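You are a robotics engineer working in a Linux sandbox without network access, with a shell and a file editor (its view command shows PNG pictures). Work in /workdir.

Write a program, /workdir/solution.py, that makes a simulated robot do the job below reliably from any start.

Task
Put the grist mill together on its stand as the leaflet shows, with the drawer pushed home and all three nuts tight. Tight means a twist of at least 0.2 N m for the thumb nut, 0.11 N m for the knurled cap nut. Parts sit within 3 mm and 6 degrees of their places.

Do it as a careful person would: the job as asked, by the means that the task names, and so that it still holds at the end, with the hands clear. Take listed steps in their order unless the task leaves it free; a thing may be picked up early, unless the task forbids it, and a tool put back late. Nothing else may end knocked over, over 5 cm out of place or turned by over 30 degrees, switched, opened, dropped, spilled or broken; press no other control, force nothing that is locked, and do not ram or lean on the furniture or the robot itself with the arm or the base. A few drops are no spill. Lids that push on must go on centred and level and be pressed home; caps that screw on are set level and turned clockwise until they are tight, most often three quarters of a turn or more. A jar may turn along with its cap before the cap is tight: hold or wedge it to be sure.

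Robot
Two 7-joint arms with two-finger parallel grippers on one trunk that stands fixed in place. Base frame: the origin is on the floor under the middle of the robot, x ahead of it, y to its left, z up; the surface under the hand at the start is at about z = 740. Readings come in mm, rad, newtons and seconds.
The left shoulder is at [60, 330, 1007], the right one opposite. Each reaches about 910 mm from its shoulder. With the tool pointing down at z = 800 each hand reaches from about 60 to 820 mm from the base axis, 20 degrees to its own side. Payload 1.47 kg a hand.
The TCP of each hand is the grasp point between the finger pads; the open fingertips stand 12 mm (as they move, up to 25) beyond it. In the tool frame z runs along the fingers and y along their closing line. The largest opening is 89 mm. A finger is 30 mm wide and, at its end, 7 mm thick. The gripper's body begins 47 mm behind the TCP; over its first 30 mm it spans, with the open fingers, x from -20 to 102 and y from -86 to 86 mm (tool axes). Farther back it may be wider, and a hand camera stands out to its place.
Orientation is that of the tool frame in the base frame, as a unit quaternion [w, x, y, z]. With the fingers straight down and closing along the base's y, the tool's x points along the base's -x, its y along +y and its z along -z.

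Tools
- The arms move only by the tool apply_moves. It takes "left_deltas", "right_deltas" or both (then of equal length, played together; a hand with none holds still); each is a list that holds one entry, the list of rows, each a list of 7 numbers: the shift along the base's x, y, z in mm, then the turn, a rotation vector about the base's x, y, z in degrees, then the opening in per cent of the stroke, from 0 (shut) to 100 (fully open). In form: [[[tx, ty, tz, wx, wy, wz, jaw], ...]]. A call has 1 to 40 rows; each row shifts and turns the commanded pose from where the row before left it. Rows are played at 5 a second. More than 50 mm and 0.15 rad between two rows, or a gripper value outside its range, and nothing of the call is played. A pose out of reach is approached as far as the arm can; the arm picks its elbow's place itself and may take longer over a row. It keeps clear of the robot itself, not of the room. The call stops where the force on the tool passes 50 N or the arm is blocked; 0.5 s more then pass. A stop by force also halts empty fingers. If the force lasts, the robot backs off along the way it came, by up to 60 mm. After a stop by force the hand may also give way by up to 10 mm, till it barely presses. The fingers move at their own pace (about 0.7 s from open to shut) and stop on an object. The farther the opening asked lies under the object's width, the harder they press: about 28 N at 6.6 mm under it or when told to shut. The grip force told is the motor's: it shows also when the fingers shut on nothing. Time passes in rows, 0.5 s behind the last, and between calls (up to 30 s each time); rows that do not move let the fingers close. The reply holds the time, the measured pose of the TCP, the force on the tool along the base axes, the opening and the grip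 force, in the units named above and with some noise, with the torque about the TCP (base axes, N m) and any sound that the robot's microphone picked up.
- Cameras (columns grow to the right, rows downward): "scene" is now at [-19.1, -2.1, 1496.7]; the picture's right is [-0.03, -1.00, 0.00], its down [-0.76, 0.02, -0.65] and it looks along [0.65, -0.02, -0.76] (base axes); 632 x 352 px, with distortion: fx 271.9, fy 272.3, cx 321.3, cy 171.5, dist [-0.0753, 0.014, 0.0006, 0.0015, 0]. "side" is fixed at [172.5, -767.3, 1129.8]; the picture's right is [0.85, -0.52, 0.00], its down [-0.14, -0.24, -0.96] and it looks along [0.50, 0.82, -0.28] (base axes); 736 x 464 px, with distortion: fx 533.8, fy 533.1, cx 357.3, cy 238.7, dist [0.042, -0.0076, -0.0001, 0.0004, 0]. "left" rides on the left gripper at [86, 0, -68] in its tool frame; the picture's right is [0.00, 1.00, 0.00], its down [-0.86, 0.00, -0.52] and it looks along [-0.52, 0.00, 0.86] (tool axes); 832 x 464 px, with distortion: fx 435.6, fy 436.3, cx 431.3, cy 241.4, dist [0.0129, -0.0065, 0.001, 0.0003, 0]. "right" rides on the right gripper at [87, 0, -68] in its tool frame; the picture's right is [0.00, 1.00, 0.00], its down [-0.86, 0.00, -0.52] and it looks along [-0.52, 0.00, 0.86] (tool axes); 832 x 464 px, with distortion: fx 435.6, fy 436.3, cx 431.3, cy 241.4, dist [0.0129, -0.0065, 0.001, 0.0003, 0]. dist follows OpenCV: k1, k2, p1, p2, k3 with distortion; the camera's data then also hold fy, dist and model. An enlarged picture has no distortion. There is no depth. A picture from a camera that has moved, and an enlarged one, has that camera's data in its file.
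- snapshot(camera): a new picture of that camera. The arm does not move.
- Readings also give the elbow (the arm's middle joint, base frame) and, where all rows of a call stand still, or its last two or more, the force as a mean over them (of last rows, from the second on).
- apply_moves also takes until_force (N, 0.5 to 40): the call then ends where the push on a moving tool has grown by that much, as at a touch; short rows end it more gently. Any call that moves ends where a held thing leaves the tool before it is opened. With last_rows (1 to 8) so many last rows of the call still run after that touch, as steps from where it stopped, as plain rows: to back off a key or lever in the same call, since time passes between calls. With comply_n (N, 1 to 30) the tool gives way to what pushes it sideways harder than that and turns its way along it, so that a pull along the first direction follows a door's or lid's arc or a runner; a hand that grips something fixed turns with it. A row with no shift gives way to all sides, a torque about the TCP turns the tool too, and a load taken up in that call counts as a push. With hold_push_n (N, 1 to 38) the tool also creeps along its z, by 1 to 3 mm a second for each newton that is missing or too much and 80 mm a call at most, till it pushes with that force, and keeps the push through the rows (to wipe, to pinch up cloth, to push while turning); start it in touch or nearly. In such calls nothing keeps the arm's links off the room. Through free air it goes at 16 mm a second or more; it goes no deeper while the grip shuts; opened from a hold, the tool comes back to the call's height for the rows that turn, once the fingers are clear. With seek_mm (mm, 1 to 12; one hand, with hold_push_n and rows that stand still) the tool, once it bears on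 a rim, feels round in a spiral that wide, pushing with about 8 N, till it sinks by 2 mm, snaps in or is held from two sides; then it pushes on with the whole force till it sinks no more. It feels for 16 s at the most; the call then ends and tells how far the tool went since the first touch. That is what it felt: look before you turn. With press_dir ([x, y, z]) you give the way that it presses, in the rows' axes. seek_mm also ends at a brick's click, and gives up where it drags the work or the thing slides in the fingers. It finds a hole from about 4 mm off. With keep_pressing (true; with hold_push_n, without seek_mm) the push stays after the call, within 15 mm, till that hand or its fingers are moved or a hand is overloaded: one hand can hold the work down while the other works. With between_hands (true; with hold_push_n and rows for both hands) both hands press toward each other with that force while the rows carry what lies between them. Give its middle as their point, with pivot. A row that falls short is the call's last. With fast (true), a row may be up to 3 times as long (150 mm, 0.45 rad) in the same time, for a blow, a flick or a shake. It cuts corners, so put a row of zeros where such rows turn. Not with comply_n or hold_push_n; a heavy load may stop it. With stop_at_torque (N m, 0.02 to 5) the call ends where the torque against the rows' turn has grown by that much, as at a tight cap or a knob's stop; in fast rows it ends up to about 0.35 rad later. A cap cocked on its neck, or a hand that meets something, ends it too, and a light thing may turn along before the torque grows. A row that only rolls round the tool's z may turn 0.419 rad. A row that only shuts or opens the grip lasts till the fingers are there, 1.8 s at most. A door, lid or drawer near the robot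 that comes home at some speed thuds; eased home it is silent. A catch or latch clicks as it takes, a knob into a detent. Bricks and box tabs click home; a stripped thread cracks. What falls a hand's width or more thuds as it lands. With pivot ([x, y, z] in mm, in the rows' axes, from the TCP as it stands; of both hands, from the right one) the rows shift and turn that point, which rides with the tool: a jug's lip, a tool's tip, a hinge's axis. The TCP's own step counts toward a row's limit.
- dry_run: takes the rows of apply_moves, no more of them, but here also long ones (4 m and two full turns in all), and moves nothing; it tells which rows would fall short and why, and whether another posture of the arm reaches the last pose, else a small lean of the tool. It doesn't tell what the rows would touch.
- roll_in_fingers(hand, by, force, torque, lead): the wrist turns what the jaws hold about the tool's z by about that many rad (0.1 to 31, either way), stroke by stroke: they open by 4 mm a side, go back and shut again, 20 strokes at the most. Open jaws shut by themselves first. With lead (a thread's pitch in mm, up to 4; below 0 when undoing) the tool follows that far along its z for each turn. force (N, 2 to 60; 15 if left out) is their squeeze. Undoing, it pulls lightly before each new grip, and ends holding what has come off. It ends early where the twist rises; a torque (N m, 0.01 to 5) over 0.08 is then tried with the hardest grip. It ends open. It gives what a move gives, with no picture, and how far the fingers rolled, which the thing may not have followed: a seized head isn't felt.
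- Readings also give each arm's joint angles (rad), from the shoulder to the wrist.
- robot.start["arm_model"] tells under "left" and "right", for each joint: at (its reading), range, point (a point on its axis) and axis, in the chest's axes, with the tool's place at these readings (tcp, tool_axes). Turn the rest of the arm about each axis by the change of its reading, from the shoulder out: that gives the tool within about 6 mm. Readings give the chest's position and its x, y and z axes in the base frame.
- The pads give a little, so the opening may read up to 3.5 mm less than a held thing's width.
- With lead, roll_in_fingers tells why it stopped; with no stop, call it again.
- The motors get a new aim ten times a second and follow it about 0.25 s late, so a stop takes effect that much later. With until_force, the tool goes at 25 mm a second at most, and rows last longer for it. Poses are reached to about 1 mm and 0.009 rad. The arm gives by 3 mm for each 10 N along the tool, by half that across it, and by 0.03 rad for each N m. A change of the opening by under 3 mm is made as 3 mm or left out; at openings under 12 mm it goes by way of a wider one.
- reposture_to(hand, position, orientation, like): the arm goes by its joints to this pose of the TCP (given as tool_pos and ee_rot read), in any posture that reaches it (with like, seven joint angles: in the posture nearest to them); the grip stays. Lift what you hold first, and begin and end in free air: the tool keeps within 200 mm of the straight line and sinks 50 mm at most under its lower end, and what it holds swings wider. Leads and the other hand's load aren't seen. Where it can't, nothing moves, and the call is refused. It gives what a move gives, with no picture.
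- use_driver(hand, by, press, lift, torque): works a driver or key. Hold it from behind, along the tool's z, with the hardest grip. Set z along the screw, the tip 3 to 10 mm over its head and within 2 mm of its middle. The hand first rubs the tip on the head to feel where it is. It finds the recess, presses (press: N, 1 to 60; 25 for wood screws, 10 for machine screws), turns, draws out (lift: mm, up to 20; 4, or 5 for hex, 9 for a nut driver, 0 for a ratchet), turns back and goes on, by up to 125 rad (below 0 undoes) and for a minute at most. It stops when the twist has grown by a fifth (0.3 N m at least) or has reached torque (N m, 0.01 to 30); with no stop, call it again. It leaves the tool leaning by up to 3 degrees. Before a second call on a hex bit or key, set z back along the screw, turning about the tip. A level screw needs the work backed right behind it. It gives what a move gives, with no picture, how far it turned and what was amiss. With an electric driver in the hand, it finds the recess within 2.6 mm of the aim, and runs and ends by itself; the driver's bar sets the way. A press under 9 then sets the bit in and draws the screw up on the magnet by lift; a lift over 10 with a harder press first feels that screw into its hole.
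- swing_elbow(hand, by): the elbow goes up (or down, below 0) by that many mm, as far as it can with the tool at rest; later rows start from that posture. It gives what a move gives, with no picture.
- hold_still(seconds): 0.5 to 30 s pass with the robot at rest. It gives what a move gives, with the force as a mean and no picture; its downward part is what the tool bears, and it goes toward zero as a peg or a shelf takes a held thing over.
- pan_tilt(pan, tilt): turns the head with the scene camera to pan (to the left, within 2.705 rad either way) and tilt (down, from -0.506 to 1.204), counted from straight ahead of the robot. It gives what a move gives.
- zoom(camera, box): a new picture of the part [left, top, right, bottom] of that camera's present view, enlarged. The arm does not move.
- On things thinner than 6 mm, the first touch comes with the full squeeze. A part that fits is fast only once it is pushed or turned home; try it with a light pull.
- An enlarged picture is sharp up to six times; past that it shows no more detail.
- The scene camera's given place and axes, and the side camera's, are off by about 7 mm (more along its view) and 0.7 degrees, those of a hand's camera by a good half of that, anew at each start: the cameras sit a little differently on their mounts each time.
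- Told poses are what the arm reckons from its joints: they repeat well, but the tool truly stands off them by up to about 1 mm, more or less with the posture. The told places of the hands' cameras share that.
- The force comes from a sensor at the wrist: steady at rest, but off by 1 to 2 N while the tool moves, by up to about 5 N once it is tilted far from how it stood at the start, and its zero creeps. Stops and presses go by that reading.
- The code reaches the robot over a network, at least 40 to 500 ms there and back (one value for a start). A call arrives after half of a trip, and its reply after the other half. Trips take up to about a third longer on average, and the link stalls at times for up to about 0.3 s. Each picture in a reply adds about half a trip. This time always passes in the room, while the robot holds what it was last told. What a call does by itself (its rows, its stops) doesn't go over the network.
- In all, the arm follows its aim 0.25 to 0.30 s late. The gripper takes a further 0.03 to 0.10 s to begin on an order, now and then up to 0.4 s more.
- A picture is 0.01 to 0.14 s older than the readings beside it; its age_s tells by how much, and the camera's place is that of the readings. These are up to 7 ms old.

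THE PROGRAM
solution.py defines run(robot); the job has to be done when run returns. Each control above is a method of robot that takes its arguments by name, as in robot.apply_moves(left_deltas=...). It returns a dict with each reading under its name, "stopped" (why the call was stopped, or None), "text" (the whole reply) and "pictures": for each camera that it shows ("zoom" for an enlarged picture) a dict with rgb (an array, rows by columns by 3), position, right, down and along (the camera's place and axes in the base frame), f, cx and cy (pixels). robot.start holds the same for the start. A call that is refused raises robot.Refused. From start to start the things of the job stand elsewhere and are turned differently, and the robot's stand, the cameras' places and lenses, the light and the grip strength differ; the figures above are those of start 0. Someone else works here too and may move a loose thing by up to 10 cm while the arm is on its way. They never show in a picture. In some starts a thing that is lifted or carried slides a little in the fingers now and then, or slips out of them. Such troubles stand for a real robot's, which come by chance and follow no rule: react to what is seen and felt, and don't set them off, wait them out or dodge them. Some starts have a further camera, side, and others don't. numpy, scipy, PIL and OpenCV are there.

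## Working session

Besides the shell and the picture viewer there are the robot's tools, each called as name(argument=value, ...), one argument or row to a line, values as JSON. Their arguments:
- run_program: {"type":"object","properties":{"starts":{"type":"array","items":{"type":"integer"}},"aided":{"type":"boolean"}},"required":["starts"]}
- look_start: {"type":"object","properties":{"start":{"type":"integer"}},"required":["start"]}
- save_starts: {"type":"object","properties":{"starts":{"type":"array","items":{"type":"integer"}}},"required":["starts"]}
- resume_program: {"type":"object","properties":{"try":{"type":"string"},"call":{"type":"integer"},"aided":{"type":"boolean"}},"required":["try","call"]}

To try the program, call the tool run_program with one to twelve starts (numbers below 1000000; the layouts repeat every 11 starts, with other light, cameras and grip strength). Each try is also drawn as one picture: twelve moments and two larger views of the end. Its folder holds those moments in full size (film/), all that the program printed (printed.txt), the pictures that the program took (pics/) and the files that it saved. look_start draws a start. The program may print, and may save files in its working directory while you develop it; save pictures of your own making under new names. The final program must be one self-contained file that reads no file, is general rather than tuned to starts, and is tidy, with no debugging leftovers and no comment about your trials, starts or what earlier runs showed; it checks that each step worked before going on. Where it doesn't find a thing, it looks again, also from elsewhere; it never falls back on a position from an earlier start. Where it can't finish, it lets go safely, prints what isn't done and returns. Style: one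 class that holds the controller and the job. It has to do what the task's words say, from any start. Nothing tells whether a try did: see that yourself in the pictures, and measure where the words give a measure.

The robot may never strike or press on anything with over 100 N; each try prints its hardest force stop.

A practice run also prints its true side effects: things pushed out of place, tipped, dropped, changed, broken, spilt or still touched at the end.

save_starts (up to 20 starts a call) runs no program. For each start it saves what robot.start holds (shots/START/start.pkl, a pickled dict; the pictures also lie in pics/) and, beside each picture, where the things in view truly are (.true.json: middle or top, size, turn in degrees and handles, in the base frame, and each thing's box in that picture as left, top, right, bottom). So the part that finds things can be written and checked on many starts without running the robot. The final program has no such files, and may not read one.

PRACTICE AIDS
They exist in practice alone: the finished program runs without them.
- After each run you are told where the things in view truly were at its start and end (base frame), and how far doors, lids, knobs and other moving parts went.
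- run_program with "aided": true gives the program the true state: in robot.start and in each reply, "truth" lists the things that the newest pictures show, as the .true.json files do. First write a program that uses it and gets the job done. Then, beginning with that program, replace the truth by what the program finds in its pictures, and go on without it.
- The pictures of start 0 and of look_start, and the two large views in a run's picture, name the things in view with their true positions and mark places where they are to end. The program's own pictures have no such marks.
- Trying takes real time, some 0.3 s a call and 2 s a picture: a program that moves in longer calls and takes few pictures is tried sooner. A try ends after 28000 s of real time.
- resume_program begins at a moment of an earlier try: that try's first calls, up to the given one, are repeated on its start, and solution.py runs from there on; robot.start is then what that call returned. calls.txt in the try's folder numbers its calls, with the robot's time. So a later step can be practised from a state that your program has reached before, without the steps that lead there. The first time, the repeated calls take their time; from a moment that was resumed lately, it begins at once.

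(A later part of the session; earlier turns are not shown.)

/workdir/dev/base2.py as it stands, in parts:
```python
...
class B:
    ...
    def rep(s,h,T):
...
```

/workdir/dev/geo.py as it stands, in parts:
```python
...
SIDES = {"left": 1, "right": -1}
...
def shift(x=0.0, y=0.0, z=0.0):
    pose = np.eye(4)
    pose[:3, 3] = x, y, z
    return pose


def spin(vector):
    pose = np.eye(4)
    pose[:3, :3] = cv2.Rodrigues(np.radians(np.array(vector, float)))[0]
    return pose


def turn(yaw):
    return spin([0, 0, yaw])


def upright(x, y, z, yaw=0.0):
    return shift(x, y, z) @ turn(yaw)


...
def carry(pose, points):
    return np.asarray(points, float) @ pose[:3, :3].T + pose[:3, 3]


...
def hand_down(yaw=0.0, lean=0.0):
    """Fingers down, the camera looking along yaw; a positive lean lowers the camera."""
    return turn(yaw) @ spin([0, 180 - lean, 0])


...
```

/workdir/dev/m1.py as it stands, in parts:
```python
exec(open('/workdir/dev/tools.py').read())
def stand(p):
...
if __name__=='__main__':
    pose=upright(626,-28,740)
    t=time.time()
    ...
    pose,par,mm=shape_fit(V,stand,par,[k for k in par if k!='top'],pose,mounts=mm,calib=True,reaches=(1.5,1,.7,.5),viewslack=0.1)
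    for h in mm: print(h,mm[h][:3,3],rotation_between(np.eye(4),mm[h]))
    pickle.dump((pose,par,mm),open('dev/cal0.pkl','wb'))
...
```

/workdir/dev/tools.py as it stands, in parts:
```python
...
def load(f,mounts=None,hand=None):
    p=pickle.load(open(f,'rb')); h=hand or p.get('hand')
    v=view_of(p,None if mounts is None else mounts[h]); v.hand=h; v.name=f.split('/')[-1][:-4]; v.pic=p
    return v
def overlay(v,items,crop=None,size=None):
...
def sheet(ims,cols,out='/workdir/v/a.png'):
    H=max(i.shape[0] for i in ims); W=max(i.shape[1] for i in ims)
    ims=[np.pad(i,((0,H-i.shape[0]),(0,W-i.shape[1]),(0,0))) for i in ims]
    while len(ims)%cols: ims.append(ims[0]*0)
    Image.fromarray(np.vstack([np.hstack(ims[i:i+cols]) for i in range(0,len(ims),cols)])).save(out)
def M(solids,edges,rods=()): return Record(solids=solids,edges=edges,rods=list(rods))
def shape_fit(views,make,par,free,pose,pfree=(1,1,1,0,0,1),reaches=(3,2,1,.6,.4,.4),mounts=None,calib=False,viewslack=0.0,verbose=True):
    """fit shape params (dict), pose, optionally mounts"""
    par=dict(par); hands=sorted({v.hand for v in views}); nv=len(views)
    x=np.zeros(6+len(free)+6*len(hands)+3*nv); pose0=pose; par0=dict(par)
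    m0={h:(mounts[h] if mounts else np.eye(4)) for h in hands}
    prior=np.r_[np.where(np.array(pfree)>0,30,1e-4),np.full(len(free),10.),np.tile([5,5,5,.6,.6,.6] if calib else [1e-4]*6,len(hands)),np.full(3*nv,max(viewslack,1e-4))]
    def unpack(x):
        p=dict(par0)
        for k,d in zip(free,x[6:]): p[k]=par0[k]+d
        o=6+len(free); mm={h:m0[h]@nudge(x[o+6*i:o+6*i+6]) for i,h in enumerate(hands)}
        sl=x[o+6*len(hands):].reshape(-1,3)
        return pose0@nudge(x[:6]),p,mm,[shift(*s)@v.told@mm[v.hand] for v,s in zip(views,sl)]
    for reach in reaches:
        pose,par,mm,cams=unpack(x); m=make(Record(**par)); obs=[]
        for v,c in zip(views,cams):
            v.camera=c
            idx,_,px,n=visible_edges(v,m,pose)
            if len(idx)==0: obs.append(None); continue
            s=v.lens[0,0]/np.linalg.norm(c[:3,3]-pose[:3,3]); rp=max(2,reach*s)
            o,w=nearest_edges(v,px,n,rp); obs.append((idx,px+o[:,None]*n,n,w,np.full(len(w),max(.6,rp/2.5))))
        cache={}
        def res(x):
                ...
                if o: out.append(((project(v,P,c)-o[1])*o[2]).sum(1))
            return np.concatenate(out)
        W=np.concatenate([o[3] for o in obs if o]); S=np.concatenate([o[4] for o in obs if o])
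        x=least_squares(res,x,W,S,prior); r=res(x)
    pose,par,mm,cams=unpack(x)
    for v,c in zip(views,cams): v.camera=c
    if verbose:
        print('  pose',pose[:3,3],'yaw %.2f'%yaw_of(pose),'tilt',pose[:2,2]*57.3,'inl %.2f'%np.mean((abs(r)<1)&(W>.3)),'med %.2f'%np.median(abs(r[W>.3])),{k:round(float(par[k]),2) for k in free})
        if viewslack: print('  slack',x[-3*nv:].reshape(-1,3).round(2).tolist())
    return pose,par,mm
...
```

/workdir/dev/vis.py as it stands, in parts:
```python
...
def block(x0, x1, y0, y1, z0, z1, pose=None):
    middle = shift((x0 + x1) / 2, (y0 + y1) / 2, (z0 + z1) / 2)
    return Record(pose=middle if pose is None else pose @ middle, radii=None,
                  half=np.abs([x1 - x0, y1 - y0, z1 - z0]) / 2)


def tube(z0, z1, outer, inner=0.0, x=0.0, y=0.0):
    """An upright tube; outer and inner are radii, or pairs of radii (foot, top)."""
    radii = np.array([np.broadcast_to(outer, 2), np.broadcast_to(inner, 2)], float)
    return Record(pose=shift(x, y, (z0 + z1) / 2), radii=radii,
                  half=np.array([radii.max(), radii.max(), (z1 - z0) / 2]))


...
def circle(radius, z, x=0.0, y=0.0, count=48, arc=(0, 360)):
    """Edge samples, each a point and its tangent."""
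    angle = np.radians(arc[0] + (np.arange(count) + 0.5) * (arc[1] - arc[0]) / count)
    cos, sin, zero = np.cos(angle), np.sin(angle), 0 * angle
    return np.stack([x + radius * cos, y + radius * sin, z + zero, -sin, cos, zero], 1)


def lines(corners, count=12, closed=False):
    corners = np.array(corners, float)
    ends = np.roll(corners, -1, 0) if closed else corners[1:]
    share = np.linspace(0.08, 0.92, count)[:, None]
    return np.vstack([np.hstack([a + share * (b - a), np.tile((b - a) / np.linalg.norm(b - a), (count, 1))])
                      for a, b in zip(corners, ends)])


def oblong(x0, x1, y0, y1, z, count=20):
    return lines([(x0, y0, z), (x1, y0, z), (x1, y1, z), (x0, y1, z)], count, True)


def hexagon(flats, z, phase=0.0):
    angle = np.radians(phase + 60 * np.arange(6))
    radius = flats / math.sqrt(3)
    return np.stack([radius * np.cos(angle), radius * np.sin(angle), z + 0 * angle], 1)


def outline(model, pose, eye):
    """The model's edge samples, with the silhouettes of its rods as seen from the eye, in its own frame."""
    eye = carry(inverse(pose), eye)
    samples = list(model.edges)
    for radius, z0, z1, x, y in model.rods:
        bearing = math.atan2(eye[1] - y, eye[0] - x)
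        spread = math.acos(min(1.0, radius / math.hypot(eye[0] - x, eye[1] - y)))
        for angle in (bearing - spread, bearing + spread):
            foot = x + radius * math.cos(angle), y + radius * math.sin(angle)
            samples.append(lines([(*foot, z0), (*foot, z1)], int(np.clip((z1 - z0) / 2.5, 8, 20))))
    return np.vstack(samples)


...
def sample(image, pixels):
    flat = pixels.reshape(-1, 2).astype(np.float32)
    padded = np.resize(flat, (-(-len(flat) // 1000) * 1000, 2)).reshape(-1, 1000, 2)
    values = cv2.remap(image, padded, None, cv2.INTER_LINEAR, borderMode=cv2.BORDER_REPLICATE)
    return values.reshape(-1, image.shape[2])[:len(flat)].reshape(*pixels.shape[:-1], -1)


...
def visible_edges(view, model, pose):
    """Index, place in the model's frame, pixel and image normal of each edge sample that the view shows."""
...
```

View /workdir/v/a.png

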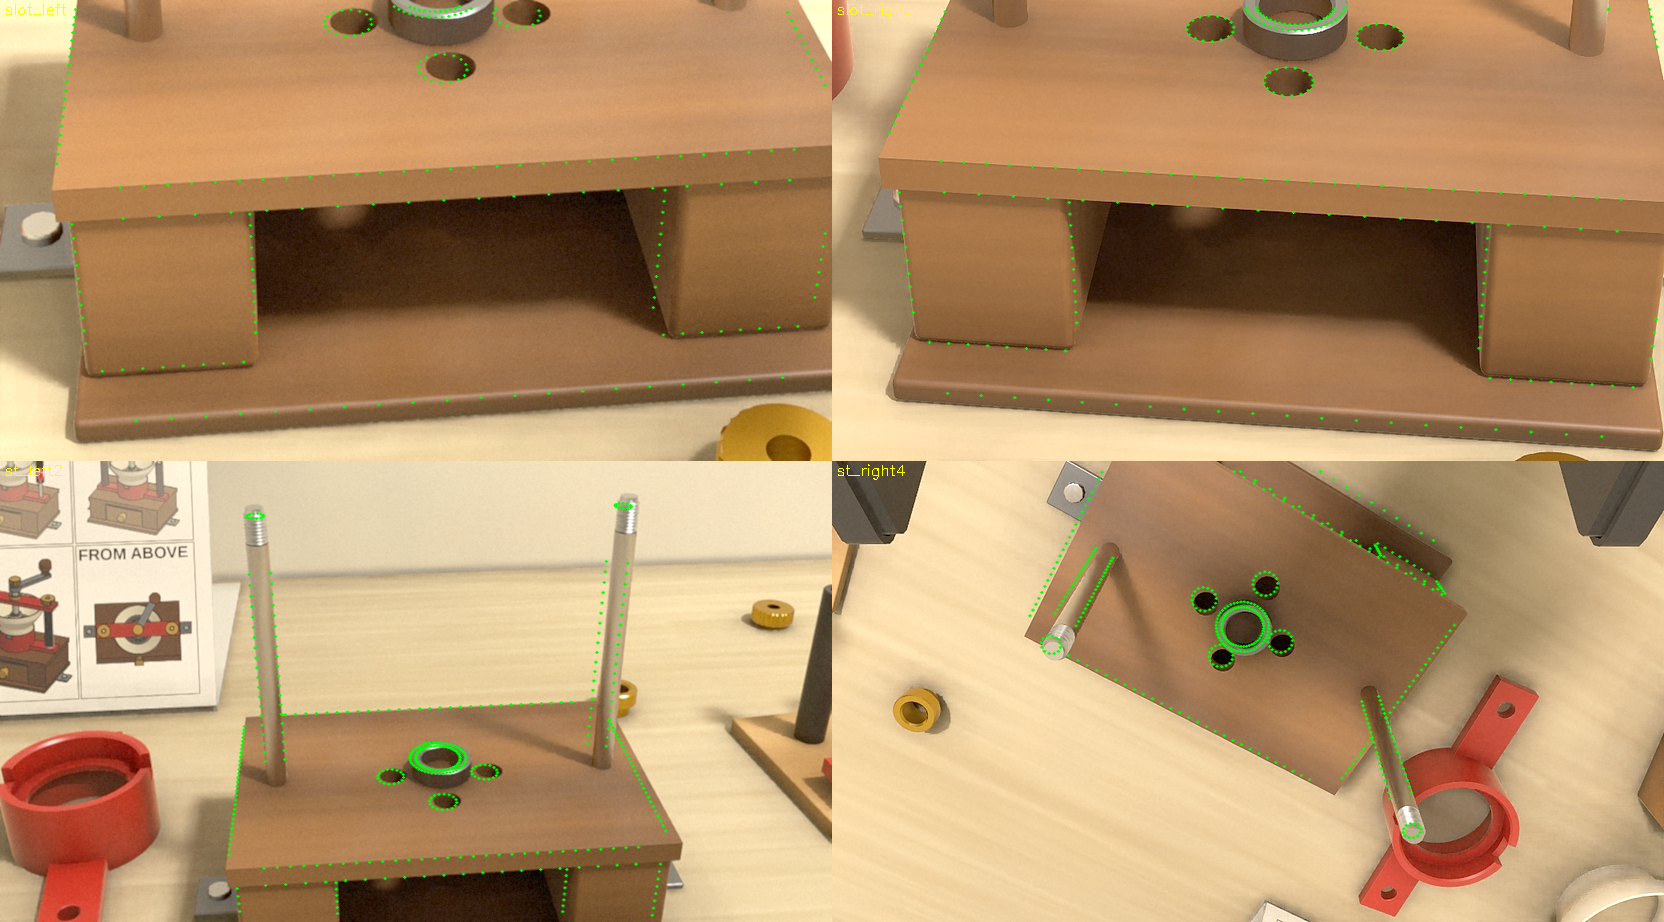

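```bash
cd /workdir; cat >> dev/vis.py <<'EOF'


def slopes(image, blur):
    """The picture's gradient as a tensor (xx, xy, yy), scaled so that any clear edge counts as about one."""
    smooth = cv2.GaussianBlur(image, (0, 0), blur)
    gx, gy = (cv2.Sobel(smooth, -1, dx, 1 - dx) * blur / 4 for dx in (1, 0))
    tensor = np.stack([(gx * gx).sum(2), (gx * gy).sum(2), (gy * gy).sum(2)], 2)
    return tensor / (tensor[..., :1] + tensor[..., 2:] + 0.1 ** 2)


def agreement(tensors, normals):
    """From -1 (an edge across the expected one) to 1 (an edge along it)."""
    nx, ny = normals[..., 0], normals[..., 1]
    return (tensors[..., 0] - tensors[..., 2]) * (nx * nx - ny * ny) + 4 * tensors[..., 1] * nx * ny


def best_shift(view, pixels, normals, reach):
    """The shift in the picture, up to reach pixels, that lays the edge samples best on edges."""
    step = max(1.0, reach / 12)
    grid = np.stack(np.meshgrid(*[np.arange(-12, 13) * step] * 2), -1).reshape(-1, 2)
    scores = agreement(sample(slopes(view.image, 0.7 * step), pixels + grid[:, None]), normals).mean(1)
    return grid[scores.argmax()]
EOF
python3 - <<'EOF'
s=open('/workdir/dev/tools.py').read()
s=s.replace("viewslack=0.0,verbose=True):","viewslack=0.0,verbose=True,coarse=0):")
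s=s.replace("    for reach in reaches:\n        pose,par,mm,cams=unpack(x)","""    if coarse:
        pose,par,mm,cams=unpack(x); m=make(Record(**par))
        for i,(v,c) in enumerate(zip(views,cams)):
            v.camera=c; idx,_,px,n=visible_edges(v,m,pose)
            s=v.lens[0,0]/np.linalg.norm(c[:3,3]-pose[:3,3]); d=best_shift(v,px,n,coarse*s)/s
            x[len(x)-3*nv+3*i:][:3]=-c[:3,:2]@d
    for reach in reaches:
        pose,par,mm,cams=unpack(x)""")
s=s.replace("if viewslack: print","if viewslack and verbose>1: print")
open('/workdir/dev/tools.py','w').write(s)
s=open('/workdir/dev/m1.py').read()
a=s.index("    pose=upright(626"); b=s.index("    for h in mm")
s=s[:a]+"""    pose=upright(626,-28,740); par.update(fx=54,bx=54,hy=81,hd=19.5,hr=5.3,sx=67,sy=81,px=52,py=79,slot=44,floor=5,sz=5)
    pose,par,mm=shape_fit(V,stand,par,[],pose,calib=True,reaches=(2,2,1.5),coarse=8,viewslack=3)
    pose,par,mm=shape_fit(V,stand,par,[k for k in par if k not in('top','bo','bi','sr','tipr')],pose,mounts=mm,calib=True,reaches=(2,1.5,1.5,1,1),coarse=3,viewslack=.5)
    pose,par,mm=shape_fit(V,stand,par,[k for k in par if k!='top'],pose,mounts=mm,calib=True,reaches=(1.5,1,.7,.5),viewslack=0.05,verbose=2)
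"""+s[b:]
open('/workdir/dev/m1.py','w').write(s)
EOF
python3 dev/m1.py
```

```text
  pose [627.83 -30.17 742.37] yaw 0.22 tilt [-0. -0.] inl 0.55 med 0.70 {}
  pose [628.04 -30.29 741.87] yaw 0.00 tilt [-0. -0.] inl 0.80 med 0.29 {'fx': 54.55, 'bx': 54.36, 'hy': 82.69, 'und': 47.92, 'hr': 5.38, 'hd': 19.67, 'bz': 64.23, 'sx': 67.35, 'sy': 81.04, 'sz': 5.98, 'px': 51.82, 'py': 80.17, 'slot': 44.08, 'floor': 5.0, 'tip': 170.12, 'st': 66.71}
  pose [628.76 -29.44 741.46] yaw 0.00 tilt [-0. -0.] inl 0.72 med 0.39 {'fx': 54.19, 'bx': 53.87, 'hy': 82.04, 'und': 48.01, 'hr': 5.35, 'hd': 19.52, 'bo': 11.4, 'bi': 9.12, 'bz': 64.13, 'sx': 68.17, 'sy': 81.03, 'sz': 7.59, 'px': 51.64, 'py': 79.49, 'slot': 43.38, 'floor': 5.0, 'tipr': 2.94, 'tip': 169.18, 'st': 66.14, 'sr': 3.9}
  slack [[-0.39, -0.23, -0.12], [0.11, 0.04, 0.03], [-0.05, 0.17, -0.03], [0.14, -0.02, 0.04], [0.03, 0.12, 0.02], [-0.1, -0.09, -0.16], [-0.13, -0.08, -0.03], [0.11, 0.09, 0.05], [0.04, 0.13, 0.03], [0.03, 0.02, 0.0], [0.05, 0.02, 0.01], [0.1, 0.08, 0.09], [0.05, 0.07, 0.04], [-0.06, 0.08, -0.01], [0.09, -0.07, 0.04], [-0.06, -0.06, -0.1], [-0.01, -0.07, -0.02], [0.02, 0.02, 0.04], [-0.09, -0.01, -0.01], [0.1, 0.01, 0.08], [0.11, 0.01, 0.03], [-0.04, -0.17, -0.04], [-0.03, -0.06, 0.02]]
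left [-0.28 -1.23  8.85] [0.12 0.19 0.21]
right [-0.4   2.24 -3.51] [-0.15 -0.15 -0.15]
```

View /workdir/v/a.png

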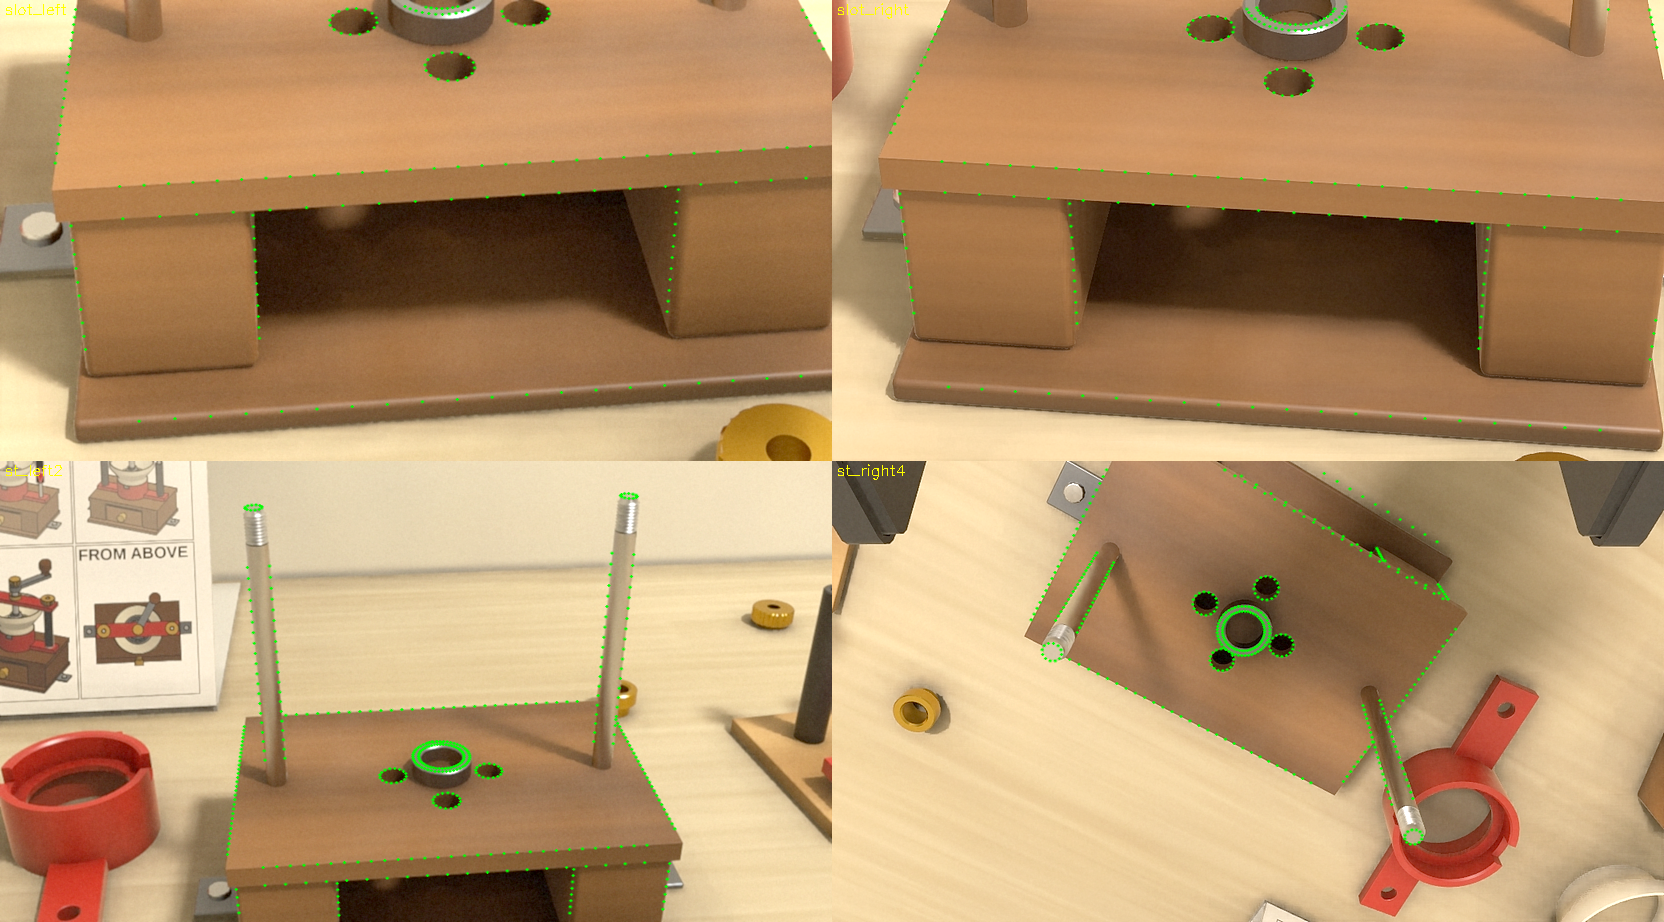

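```bash
cd /workdir; cat > dev/m2.py <<'EOF'
exec(open('/workdir/dev/tools.py').read())
_,_,mm=pickle.load(open('dev/cal0.pkl','rb'))
def L(h,*names): return [load(('runs/004_start0/%s.pkl' if ('_top' in n or '_side' in n) else 'runs/006_start0/%s.pkl')%n,mm,h) for n in names]
def hexl(af,z,ph=0): return lines(hexagon(af,z,ph),8,True)
D={}
D['sieve']=(lambda p:M([tube(0,p.h,p.o,p.i),tube(0,p.f,p.o,p.b)],[circle(p.o,p.h),circle(p.i,p.h),circle(p.b,p.f),circle(p.b,0),circle(p.o,0)],[(p.o,0,p.h,0,0)]),dict(o=28,i=25.5,h=11,f=2,b=12.5),L('left','sieve_top','sieve_side','sieve2'),(719,437,740,0))
D['bush']=(lambda p:M([tube(p.s,p.h-.7,p.o,p.b),tube(0,p.s,p.k,p.b),tube(p.h-1.2,p.h,p.t,(p.b,p.c))],[circle(p.o,p.h-.7),circle(p.t,p.h),circle(p.c,p.h),circle(p.b,p.h-1.2),circle(p.o,p.s)],[(p.o,p.s,p.h-1,0,0),(p.k,1,p.s,0,0)]),dict(o=11,t=10.3,c=7.5,b=6.3,h=16,s=8,k=8),L('right','bush_top','bush_side'),(494,-316,740,0))
D['nut']=(lambda p:M([tube(p.s,p.h,p.o,p.b),tube(0,p.s,p.k,p.b)],[circle(p.t,p.h),circle(p.b,p.h),circle(p.o,p.s)],[(p.o,p.s,p.h-1,0,0),(p.k,0,p.s,0,0)]),dict(o=13,t=12.5,b=4.1,h=13,s=4,k=9),L('right','nut_top','nut_side'),(537,-88,740,0))
D['cap']=(lambda p:M([tube(p.s,p.h,p.o),tube(0,p.s,p.k)],[circle(p.t,p.h),circle(p.o,p.s)],[(p.o,p.s,p.h-1,0,0),(p.k,0,p.s,0,0)]),dict(o=11,t=10.3,h=14.5,s=4,k=8),L('right','cap_top','cap_side'),(491,-227,740,0))
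D['cone']=(lambda p:M([tube(0,7,18),tube(7,p.h,(18,11),7)],[hexl(p.af,p.h),circle(p.t,p.h),circle(p.o,p.s)]),dict(af=14.8,h=22,t=11.5,o=18,s=6),L('right','cone_top','cone_side'),(553,-319,740,0))
D['worm']=(lambda p:M([tube(0,p.h,p.t,7)],[hexl(p.af,p.h),circle(p.t,p.h),circle(p.o,p.s)],[(p.t,0,p.h,0,0)]),dict(af=14.8,h=24,t=10.5,o=13.5,s=17),L('right','worm_top','worm_side'),(481,-74,740,38))
D['ring']=(lambda p:M([tube(0,p.h,p.o,(18,p.i)),block(-p.w,p.w,27,p.l,p.z0,p.z1),block(-p.w,p.w,-27,-p.l,p.z0,p.z1)],[circle(p.o,p.h),circle(p.i,p.h),circle(p.o,0)]+[lines([(-p.w,s*28.5,z),(-p.w,s*p.l,z),(p.w,s*p.l,z),(p.w,s*28.5,z)],6) for s in(1,-1) for z in(p.z0,p.z1)],[(p.o,0,p.h,0,0)]),dict(o=28.5,i=25,h=22,w=5,l=33,z0=11,z1=17),L('left','ring_top','ring_side','ring2'),(455,190,740,8))
D['hopper']=(lambda p:M([tube(0,p.n,p.k,p.k-2),tube(p.n,p.s,(p.k,p.o),(p.k-2,p.o-2)),tube(p.s,p.h,p.o,p.i)],[circle(p.o,p.h),circle(p.i,p.h),circle(p.k,0),circle(p.b,0),circle(p.o,p.s)],[(p.o,p.s,p.h,0,0),(p.k,0,p.n,0,0)]),dict(o=48.5,i=47,h=47,s=39,n=12,k=28,b=26),L('left','hopper_top','hopper_side','hopper2','hopper3'),(693,264,740,0))
def housing(p):
    a=math.degrees(math.asin(p.nw/31))
    e=[circle(r,p.h,arc=(s+a,s+180-a),count=24) for r in(p.o,p.i) for s in(90,270)]+[circle(p.b,p.lz),circle(p.o,0)]
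    for s in(1,-1):
        e+=[lines([(s*31,p.w,p.t),(s*p.l,p.w,p.t),(s*p.l,-p.w,p.t),(s*31,-p.w,p.t)],12),lines([(s*31,p.w,0),(s*p.l,p.w,0),(s*p.l,-p.w,0),(s*31,-p.w,0)],12),circle(p.hr,p.t,s*p.hd,0,20),circle(p.o,p.nz,arc=(s*90-a,s*90+a),count=8)]
        e+=[lines([(k*p.nw,s*28.5,p.h),(k*p.nw,s*32.3,p.h),(k*p.nw,s*32.3,p.nz)],5) for k in(1,-1)]
    return M([tube(0,p.nz,p.o,p.i),tube(p.lz-4,p.lz,p.o,p.b),tube(0,p.h-3,p.o,p.i),block(31,p.l,-p.w,p.w,0,p.t),block(-31,-p.l,-p.w,p.w,0,p.t)],e,[(p.o,8,30,0,0)])
D['housing']=(housing,dict(o=33,i=29,h=36,b=24,lz=24,w=12,l=80,t=8,hr=4.5,hd=66,nw=6,nz=29),L('left','housing_top','housing_side','housing2','housing3'),(681,130,740,6))
D['bar']=(lambda p:M([block(-80,80,-p.w,p.w,0,p.t)],[oblong(-p.l,p.l,-p.w,p.w,p.t),oblong(-p.l,p.l,-p.w,p.w,0),circle(p.c,p.t),circle(p.hr,p.t,p.hd,0,20),circle(p.hr,p.t,-p.hd,0,20)]),dict(l=80,w=14,t=8,c=8.4,hr=4.6,hd=66),L('right','bar_top','bar_side','rack1','rack2'),(671,-301,756,-84))
D['sleeve']=(lambda p:M([tube(0,p.h,p.o,p.b)],[circle(p.o,p.h-.5),circle(p.b,p.h-1),circle(p.c,p.h),circle(p.o,0)],[(p.o,0,p.h,0,0)]),dict(o=7.75,b=4.5,c=5.5,h=84),L('right','sleeve_top','spindle_side','rack1','rack2'),(725,-286,748,0))
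def spindle(p):
    e=[circle(p.cr,p.c1),circle(p.cr,p.c0),circle(p.tr,p.h,count=12),hexl(p.af,p.z1),hexl(p.af2,p.z3),hexl(p.af,p.c1),circle(p.r-.3,p.z2,count=20)]
    e+=[lines([a,b],14) for a,b in zip(hexagon(p.af,p.c1),hexagon(p.af,p.z1))]+[lines([a,b],8) for a,b in zip(hexagon(p.af2,p.z2),hexagon(p.af2,p.z3))]
    return M([tube(p.c0,p.c1,p.cr),tube(p.c1,p.z1,7.2),tube(p.z1,p.z2,6),tube(p.z2,p.z3,4.1),tube(p.z3,p.h,3)],e,[(p.r,p.z1,p.z2,0,0),(p.th,p.z3,p.h-1,0,0)])
D['spindle']=(spindle,dict(cr=10,c0=16,c1=20,z1=68,z2=114,z3=125,h=136,af=14,af2=8,r=6,th=3,tr=2),L('right','spindle_side','spindle_side2','spindle_side3','sleeve_top','sptop','rack1','rack2'),(731,-345,748,6))
D['crank']=(lambda p:M([tube(0,p.h,p.o,4),block(8,p.l,-p.w,p.w,p.z0,p.z1),tube(p.k0,p.k1,p.kr,0,p.d),tube(p.z1,p.k0,7,0,p.d)],[circle(p.o,p.h),circle(p.o,0),hexl(p.af,p.h,p.ph),lines([(9,p.w,p.z1),(p.l,p.w,p.z1),(p.l,-p.w,p.z1),(9,-p.w,p.z1)],14),lines([(9,p.w,p.z0),(p.l,p.w,p.z0),(p.l,-p.w,p.z0),(9,-p.w,p.z0)],14),circle(p.kr,p.k1,p.d)],[(p.o,0,p.h,0,0),(p.kr,p.k0,p.k1,p.d,0)]),dict(o=11,h=10,af=8.6,ph=0,w=7,l=76,z0=3,z1=9,d=70,kr=11,k0=23,k1=34),L('left','crank_top','crank_side'),(462.3,48.6,740,79))
D['drawer']=(lambda p:M([block(-p.l,p.l,p.w-p.t,p.w,0,p.h),block(-p.l,p.l,-p.w+p.t,-p.w,0,p.h),block(p.l-p.t,p.l,-p.w,p.w,0,p.h),block(-p.l+p.t2,-p.l,-p.w,p.w,0,p.h)],[oblong(-p.l,p.l,-p.w,p.w,p.h),oblong(-p.l+p.t2,p.l-p.t,-p.w+p.t,p.w-p.t,p.h),oblong(-p.l,p.l,-p.w,p.w,0)]+[lines([(a*p.l,b*p.w,0),(a*p.l,b*p.w,p.h)]) for a in(1,-1) for b in(1,-1)]+[np.hstack([carry(shift(-p.l-d,0,p.kz)@spin([0,90,0]),c[:,:3]),carry(spin([0,90,0]),c[:,3:])]) for d,c in((p.k1,circle(p.kr,0,count=20)),(p.k0,circle(p.kr,0,count=20)))]),dict(l=48.5,w=42.5,h=40,t=3,t2=3,kz=22,kr=8,k0=9,k1=17),L('left','drawer_top','drawer_side','drawer2'),(568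,254.5,740,-70))
ims=[]
for n in sys.argv[1:] or D:
    mk,par,V,p0=D[n]; print(n); pose=upright(*p0); rnd=n in('sieve','bush','nut','cap','hopper','sleeve')
    if n in('cone','worm','spindle'):
        best=[]
        for y in range(0,60,5):
            sc=0
            for v in V[:2]:
                _,_,px,nn=visible_edges(v,mk(Record(**par)),pose@turn(y)); d=best_shift(v,px,nn,20); sc+=agreement(sample(slopes(v.image,2.5),px+d),nn).mean()
            best.append((sc,y))
        pose=pose@turn(max(best)[1])
    pf=(1,1,0,0,0,0 if rnd else 1)
    pose,par,_=shape_fit(V,mk,par,[],pose,pfree=pf,mounts=mm,reaches=(1.5,1),coarse=3,viewslack=.4,verbose=0)
    pose,par,_=shape_fit(V,mk,par,list(par),pose,pfree=pf,mounts=mm,reaches=(2,1.5,1,.7,.5,.4),coarse=1.5,viewslack=.1)
    ims+=[overlay(v,[(mk(Record(**par)),pose)],crop=330) for v in V[:3]]
sheet(ims,6)
EOF
python3 dev/m2.py
```

```text
sieve
  pose [720.01 437.93 740.  ] yaw 0.00 tilt [-0. -0.] inl 0.67 med 0.34 {'o': 28.15, 'i': 25.52, 'h': 9.88, 'f': 0.03, 'b': 12.44}
bush
  pose [ 494.67 -315.71  740.  ] yaw 0.00 tilt [-0. -0.] inl 0.75 med 0.28 {'o': 10.93, 't': 10.87, 'c': 7.32, 'b': 5.91, 'h': 16.06, 's': 7.95, 'k': 7.84}
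nut
  pose [537.82 -87.83 740.  ] yaw -0.00 tilt [-0. -0.] inl 0.81 med 0.42 {'o': 13.38, 't': 12.71, 'b': 4.11, 'h': 13.18, 's': 3.94, 'k': 9.93}
cap
  pose [ 493.77 -225.52  740.  ] yaw 0.00 tilt [-0.  0.] inl 0.78 med 0.20 {'o': 11.0, 't': 10.23, 'h': 13.71, 's': 3.54, 'k': 7.85}
cone
  pose [ 554.22 -318.63  740.  ] yaw -1.60 tilt [0. 0.] inl 0.52 med 0.32 {'af': 14.43, 'h': 22.04, 't': 11.82, 'o': 18.62, 's': 6.98}
worm
  pose [482.14 -73.48 740.  ] yaw 37.79 tilt [0. 0.] inl 0.73 med 0.31 {'af': 14.45, 'h': 23.65, 't': 10.5, 'o': 13.93, 's': 15.76}
ring
  pose [455.51 190.35 740.  ] yaw 7.78 tilt [-0. -0.] inl 0.57 med 0.59 {'o': 28.44, 'i': 24.9, 'h': 22.05, 'w': 5.34, 'l': 32.27, 'z0': 12.09, 'z1': 16.66}
hopper
  pose [692.85 264.83 740.  ] yaw 0.00 tilt [-0. -0.] inl 0.61 med 0.29 {'o': 48.99, 'i': 47.34, 'h': 47.22, 's': 36.09, 'n': 11.99, 'k': 28.47, 'b': 28.47}
housing
  pose [681.57 131.06 740.  ] yaw 6.27 tilt [-0. -0.] inl 0.60 med 0.57 {'o': 33.38, 'i': 28.7, 'h': 35.86, 'b': 22.89, 'lz': 23.03, 'w': 12.0, 'l': 79.5, 't': 6.93, 'hr': 4.25, 'hd': 66.23, 'nw': 6.57, 'nz': 26.18}
bar
  pose [ 671.19 -300.76  756.  ] yaw -84.26 tilt [ 0. -0.] inl 0.88 med 0.36 {'l': 79.82, 'w': 13.88, 't': 7.56, 'c': 8.39, 'hr': 4.53, 'hd': 65.98}
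sleeve
  pose [ 726.2  -285.18  748.  ] yaw -0.00 tilt [-0.  0.] inl 0.82 med 0.38 {'o': 7.97, 'b': 4.52, 'c': 4.64, 'h': 83.37}
spindleTraceback (most recent call last):
  File "/workdir/dev/m2.py", line 44, in <module>
    pose,par,_=shape_fit(V,mk,par,list(par),pose,pfree=pf,mounts=mm,reaches=(2,1.5,1,.7,.5,.4),coarse=1.5,viewslack=.1)
               ~~~~~~~~~^^^^^^^^^^^^^^^^^^^^^^^^^^^^^^^^^^^^^^^^^^^^^^^^^^^^^^^^^^^^^^^^^^^^^^^^^^^^^^^^^^^^^^^^^^^^^^^
  File "<string>", line 68, in shape_fit
  File "<string>", line 152, in least_squares
  File "<string>", line 63, in res
IndexError: index 458 is out of bounds for axis 0 with size 458
```

View /workdir/v/a.png

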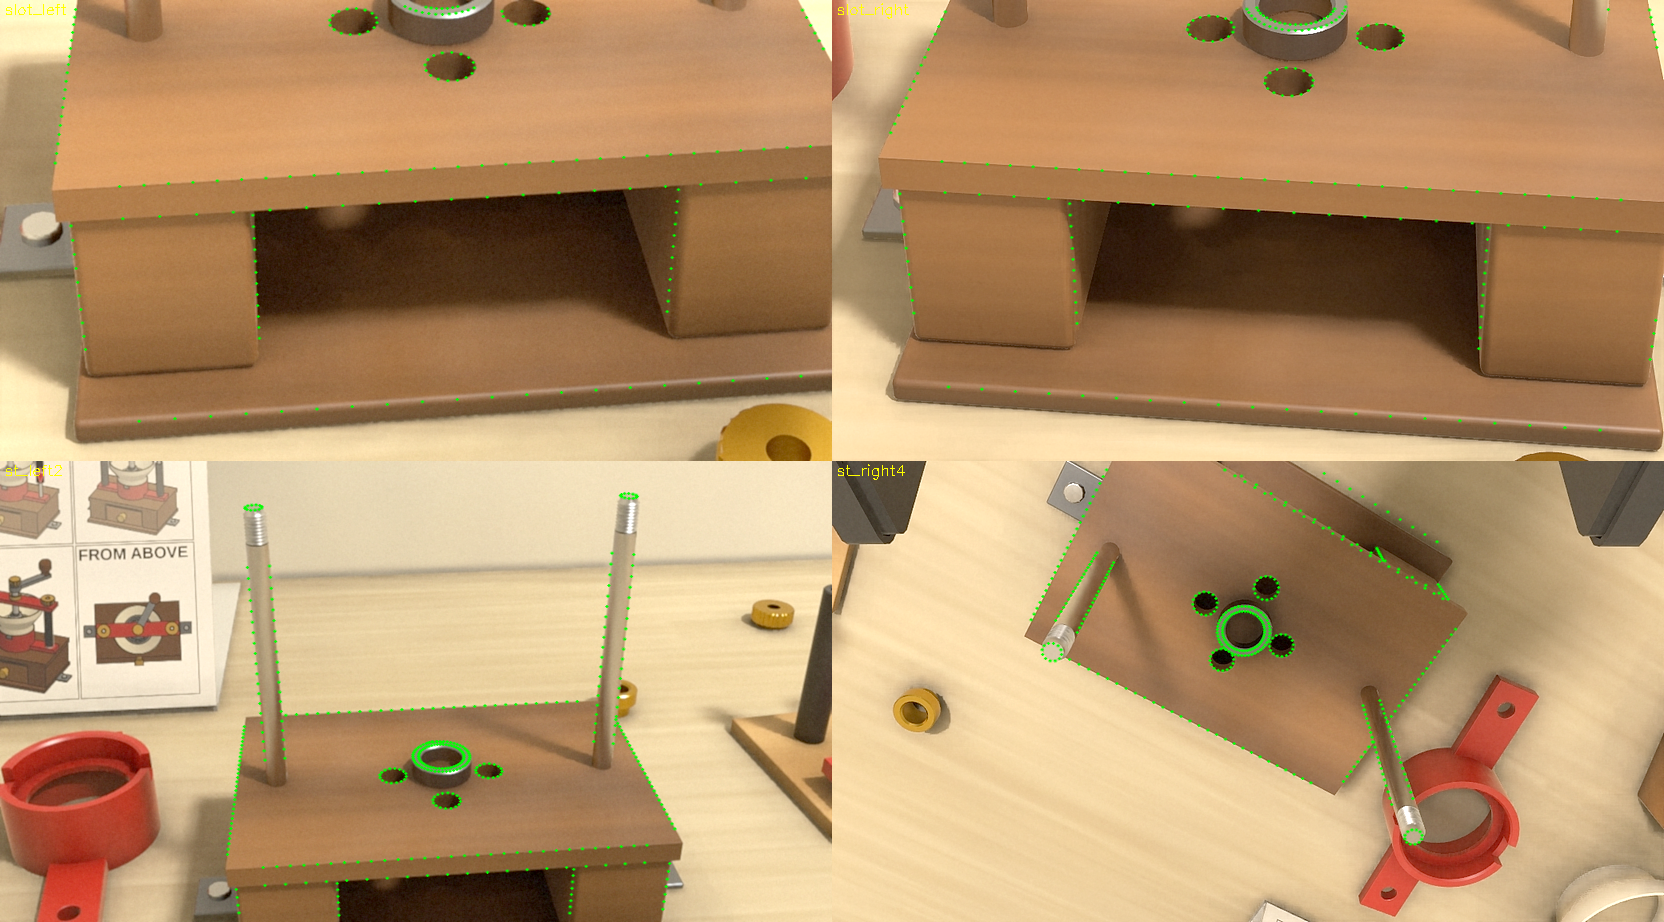

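```bash
cd /workdir; sed -i 's/int(np.clip((z1 - z0) \/ 2.5, 8, 20))/12/' dev/vis.py; python3 dev/m2.py spindle crank drawer sieve ring hopper housing cap
```

```text
spindle
  pose [ 732.26 -344.85  748.  ] yaw 65.65 tilt [0. 0.] inl 0.86 med 0.24 {'cr': 10.0, 'c0': 15.0, 'c1': 19.01, 'z1': 67.02, 'z2': 117.13, 'z3': 126.4, 'h': 135.92, 'af': 14.06, 'af2': 8.06, 'r': 5.97, 'th': 2.95, 'tr': 1.98}
crank
  pose [462.34  48.34 740.  ] yaw 78.90 tilt [0. 0.] inl 0.62 med 0.52 {'o': 11.06, 'h': 9.11, 'af': 8.06, 'ph': 3.12, 'w': 6.89, 'l': 77.94, 'z0': 1.55, 'z1': 6.94, 'd': 70.1, 'kr': 11.34, 'k0': 23.06, 'k1': 33.15}
drawer
  pose [569.61 254.24 740.  ] yaw -69.65 tilt [ 0. -0.] inl 0.58 med 0.33 {'l': 48.89, 'w': 42.01, 'h': 39.67, 't': 2.7, 't2': 3.47, 'kz': 21.67, 'kr': 7.8, 'k0': 9.09, 'k1': 18.4}
sieve
  pose [720.01 437.93 740.  ] yaw 0.00 tilt [-0. -0.] inl 0.68 med 0.33 {'o': 28.15, 'i': 25.52, 'h': 9.88, 'f': 0.02, 'b': 12.44}
ring
  pose [455.53 190.35 740.  ] yaw 7.78 tilt [-0. -0.] inl 0.60 med 0.55 {'o': 28.43, 'i': 24.9, 'h': 22.02, 'w': 5.32, 'l': 32.29, 'z0': 12.02, 'z1': 16.65}
hopper
  pose [692.88 264.89 740.  ] yaw 0.00 tilt [-0. -0.] inl 0.60 med 0.33 {'o': 48.99, 'i': 47.34, 'h': 47.22, 's': 36.02, 'n': 11.98, 'k': 28.98, 'b': 26.98}
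housing
  pose [681.6  131.09 740.  ] yaw 6.27 tilt [-0. -0.] inl 0.61 med 0.55 {'o': 33.4, 'i': 28.69, 'h': 35.82, 'b': 22.89, 'lz': 22.99, 'w': 11.98, 'l': 79.58, 't': 7.04, 'hr': 4.19, 'hd': 66.02, 'nw': 6.57, 'nz': 25.96}
cap
  pose [ 493.57 -225.43  740.  ] yaw 0.00 tilt [-0.  0.] inl 0.83 med 0.31 {'o': 10.99, 't': 10.25, 'h': 13.79, 's': 3.62, 'k': 7.85}
```

View /workdir/v/a.png

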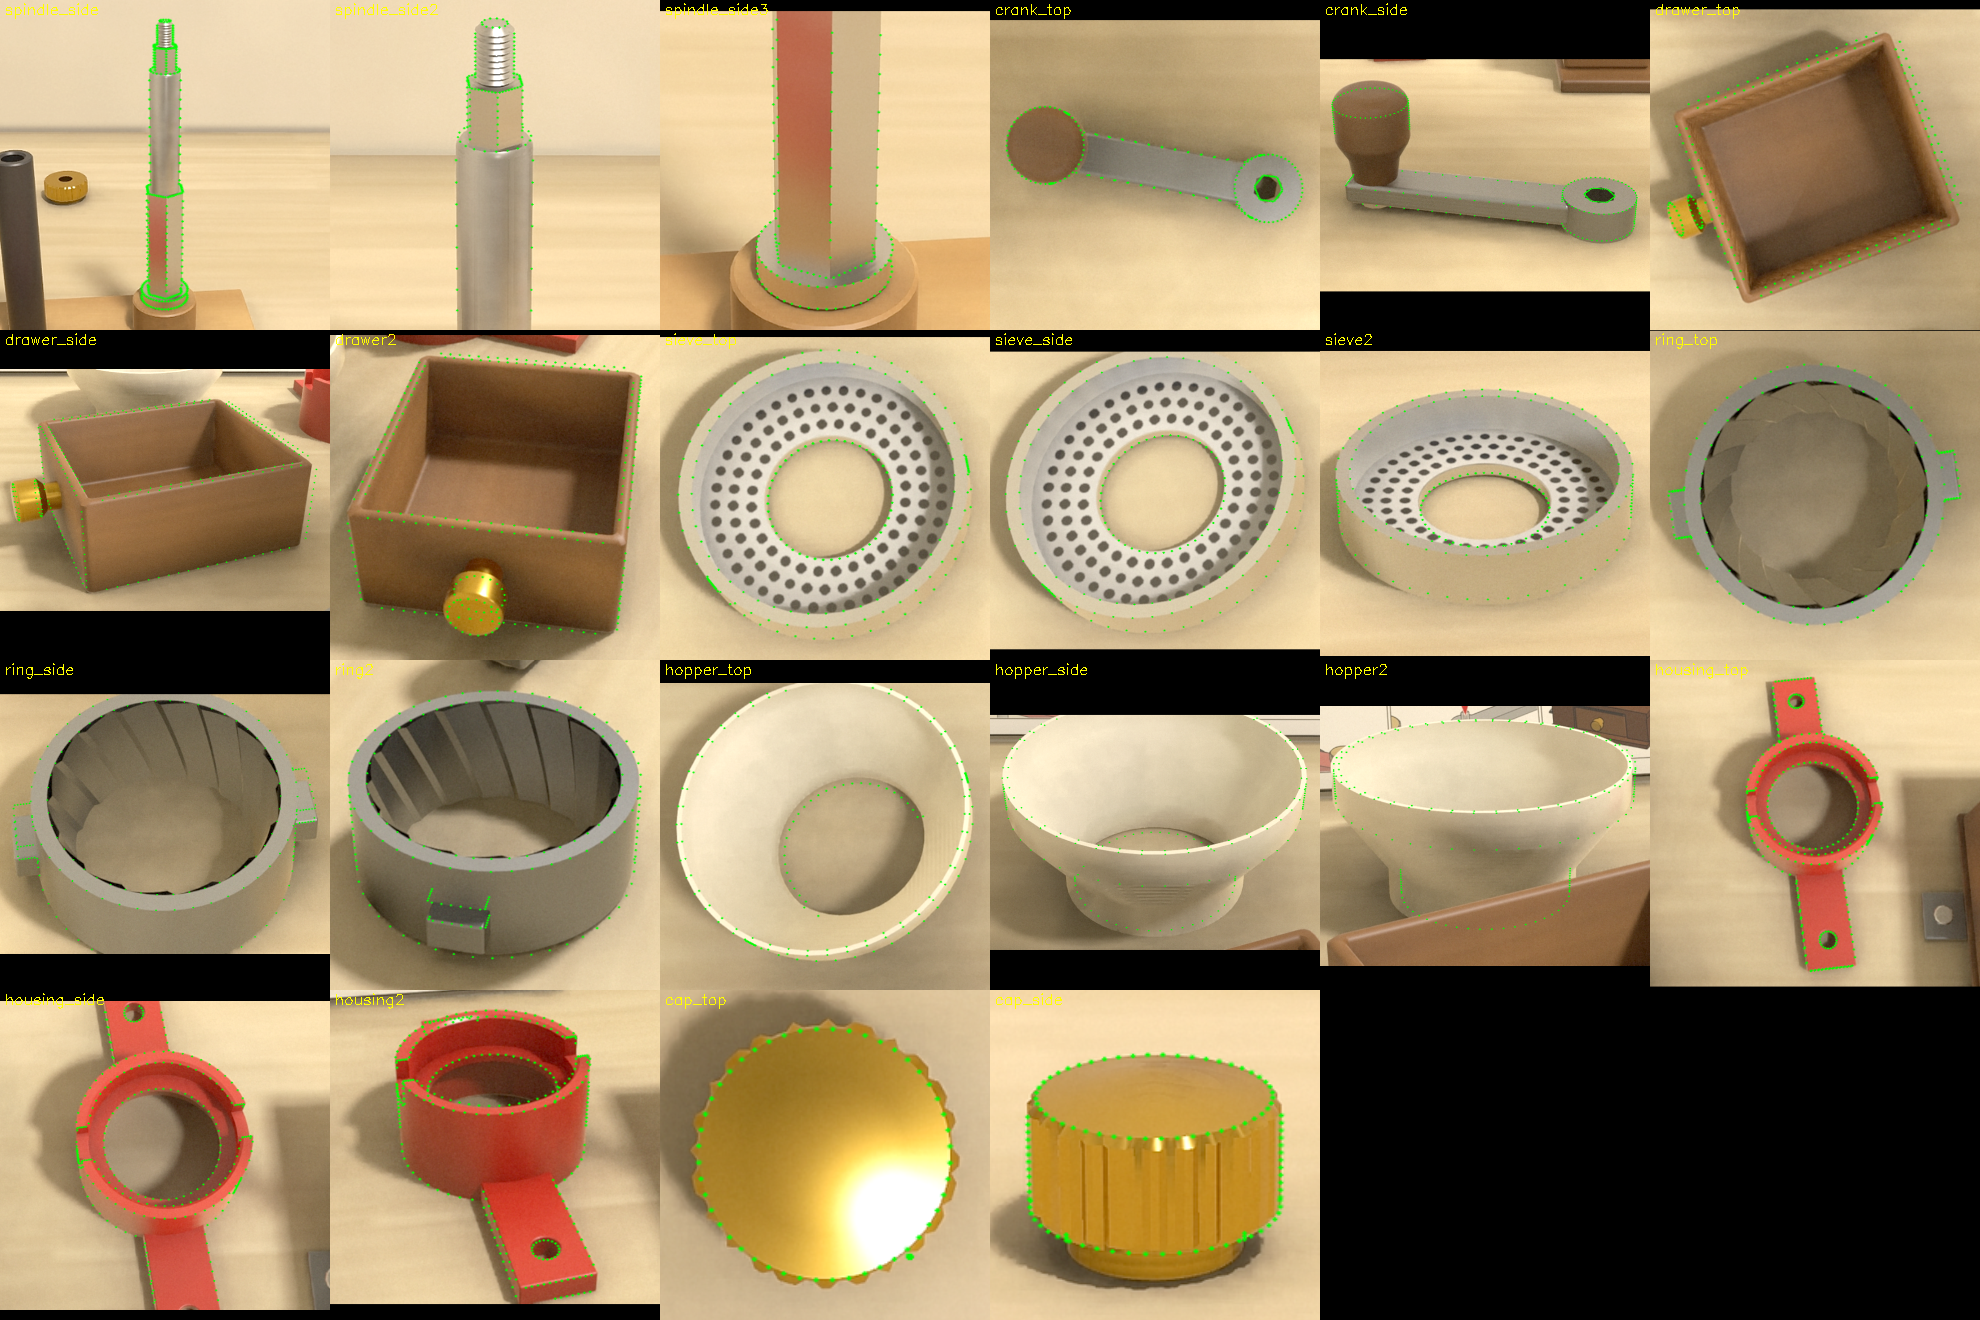

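```bash
cd /workdir; sed -i 's/z0=11,z1=17/z0=5,z1=11.5/; s/l=48.5,w=42.5,h=40,t=3,t2=3/l=47.5,w=42.3,h=40,t=3,t2=3/; s/(568,254.5,740,-70)/(569.2,255.5,740,-70)/; s/af=8.6,ph=0/af=8.4,ph=30/; s/s=39,n=12,k=28,b=26/s=39,n=10,k=31,b=29/; s/o=28,i=25.5,h=11,f=2,b=12.5/o=28,i=25.5,h=11,f=2.2,b=12.5/' dev/m2.py; sed -i 's/reaches=(2,1.5,1,.7,.5,.4),coarse=1.5/reaches=(1,1,.7,.5,.4),coarse=1/' dev/m2.py;  python3 dev/m2.py crank drawer sieve ring hopper bush
cat dev/geo.py dev/base2.py > solution.py; cat >> solution.py <<'EOF'
def run(robot):
    b=B(robot)
    print({h:robot.start[h+'_tool_pos'] for h in SIDES})
    for h,s in SIDES.items(): b.rep(h,shift(400,s*330,1070)@hand_down(180,-31))
    for h,s in SIDES.items():
        for i,(x,y) in enumerate([(400,330),(700,330),(700,100),(400,100)]):
            b.rep(h,shift(x,s*y,1070)@hand_down(180,-31))
            z=robot.snapshot(camera=h)['pictures'][h]; z['tool']=b.pose(h); z['hand']=h; z['w']=b.last[h+'_gripper_width']
            pickle.dump(z,open('sv_%s%d.pkl'%(h,i),'wb'))
        b.rep(h,shift(400,s*330,1070)@hand_down(180,-31))
EOF
```

```text
crank
  pose [462.38  48.38 740.  ] yaw 78.88 tilt [0. 0.] inl 0.75 med 0.30 {'o': 11.02, 'h': 9.08, 'af': 8.27, 'ph': 29.73, 'w': 6.88, 'l': 76.38, 'z0': 1.48, 'z1': 7.35, 'd': 70.15, 'kr': 11.37, 'k0': 23.02, 'k1': 32.18}
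drawer
  pose [569.22 255.51 740.  ] yaw -69.69 tilt [ 0. -0.] inl 0.66 med 0.40 {'l': 47.54, 'w': 42.11, 'h': 39.63, 't': 2.87, 't2': 3.52, 'kz': 22.07, 'kr': 8.87, 'k0': 9.14, 'k1': 17.45}
sieve
  pose [719.71 437.88 740.  ] yaw 0.00 tilt [-0. -0.] inl 0.85 med 0.22 {'o': 28.09, 'i': 25.48, 'h': 10.43, 'f': 2.63, 'b': 12.66}
ring
  pose [455.57 190.33 740.  ] yaw 7.69 tilt [-0. -0.] inl 0.69 med 0.50 {'o': 28.43, 'i': 24.9, 'h': 21.99, 'w': 5.42, 'l': 33.01, 'z0': 5.83, 'z1': 12.17}
hopper
  pose [693.07 265.06 740.  ] yaw 0.00 tilt [-0. -0.] inl 0.74 med 0.35 {'o': 49.03, 'i': 47.37, 'h': 47.07, 's': 35.83, 'n': 9.97, 'k': 32.06, 'b': 29.15}
bush
  pose [ 494.71 -315.82  740.  ] yaw 0.00 tilt [-0. -0.] inl 0.81 med 0.25 {'o': 10.93, 't': 10.36, 'c': 7.32, 'b': 5.91, 'h': 16.01, 's': 7.9, 'k': 7.83}
```

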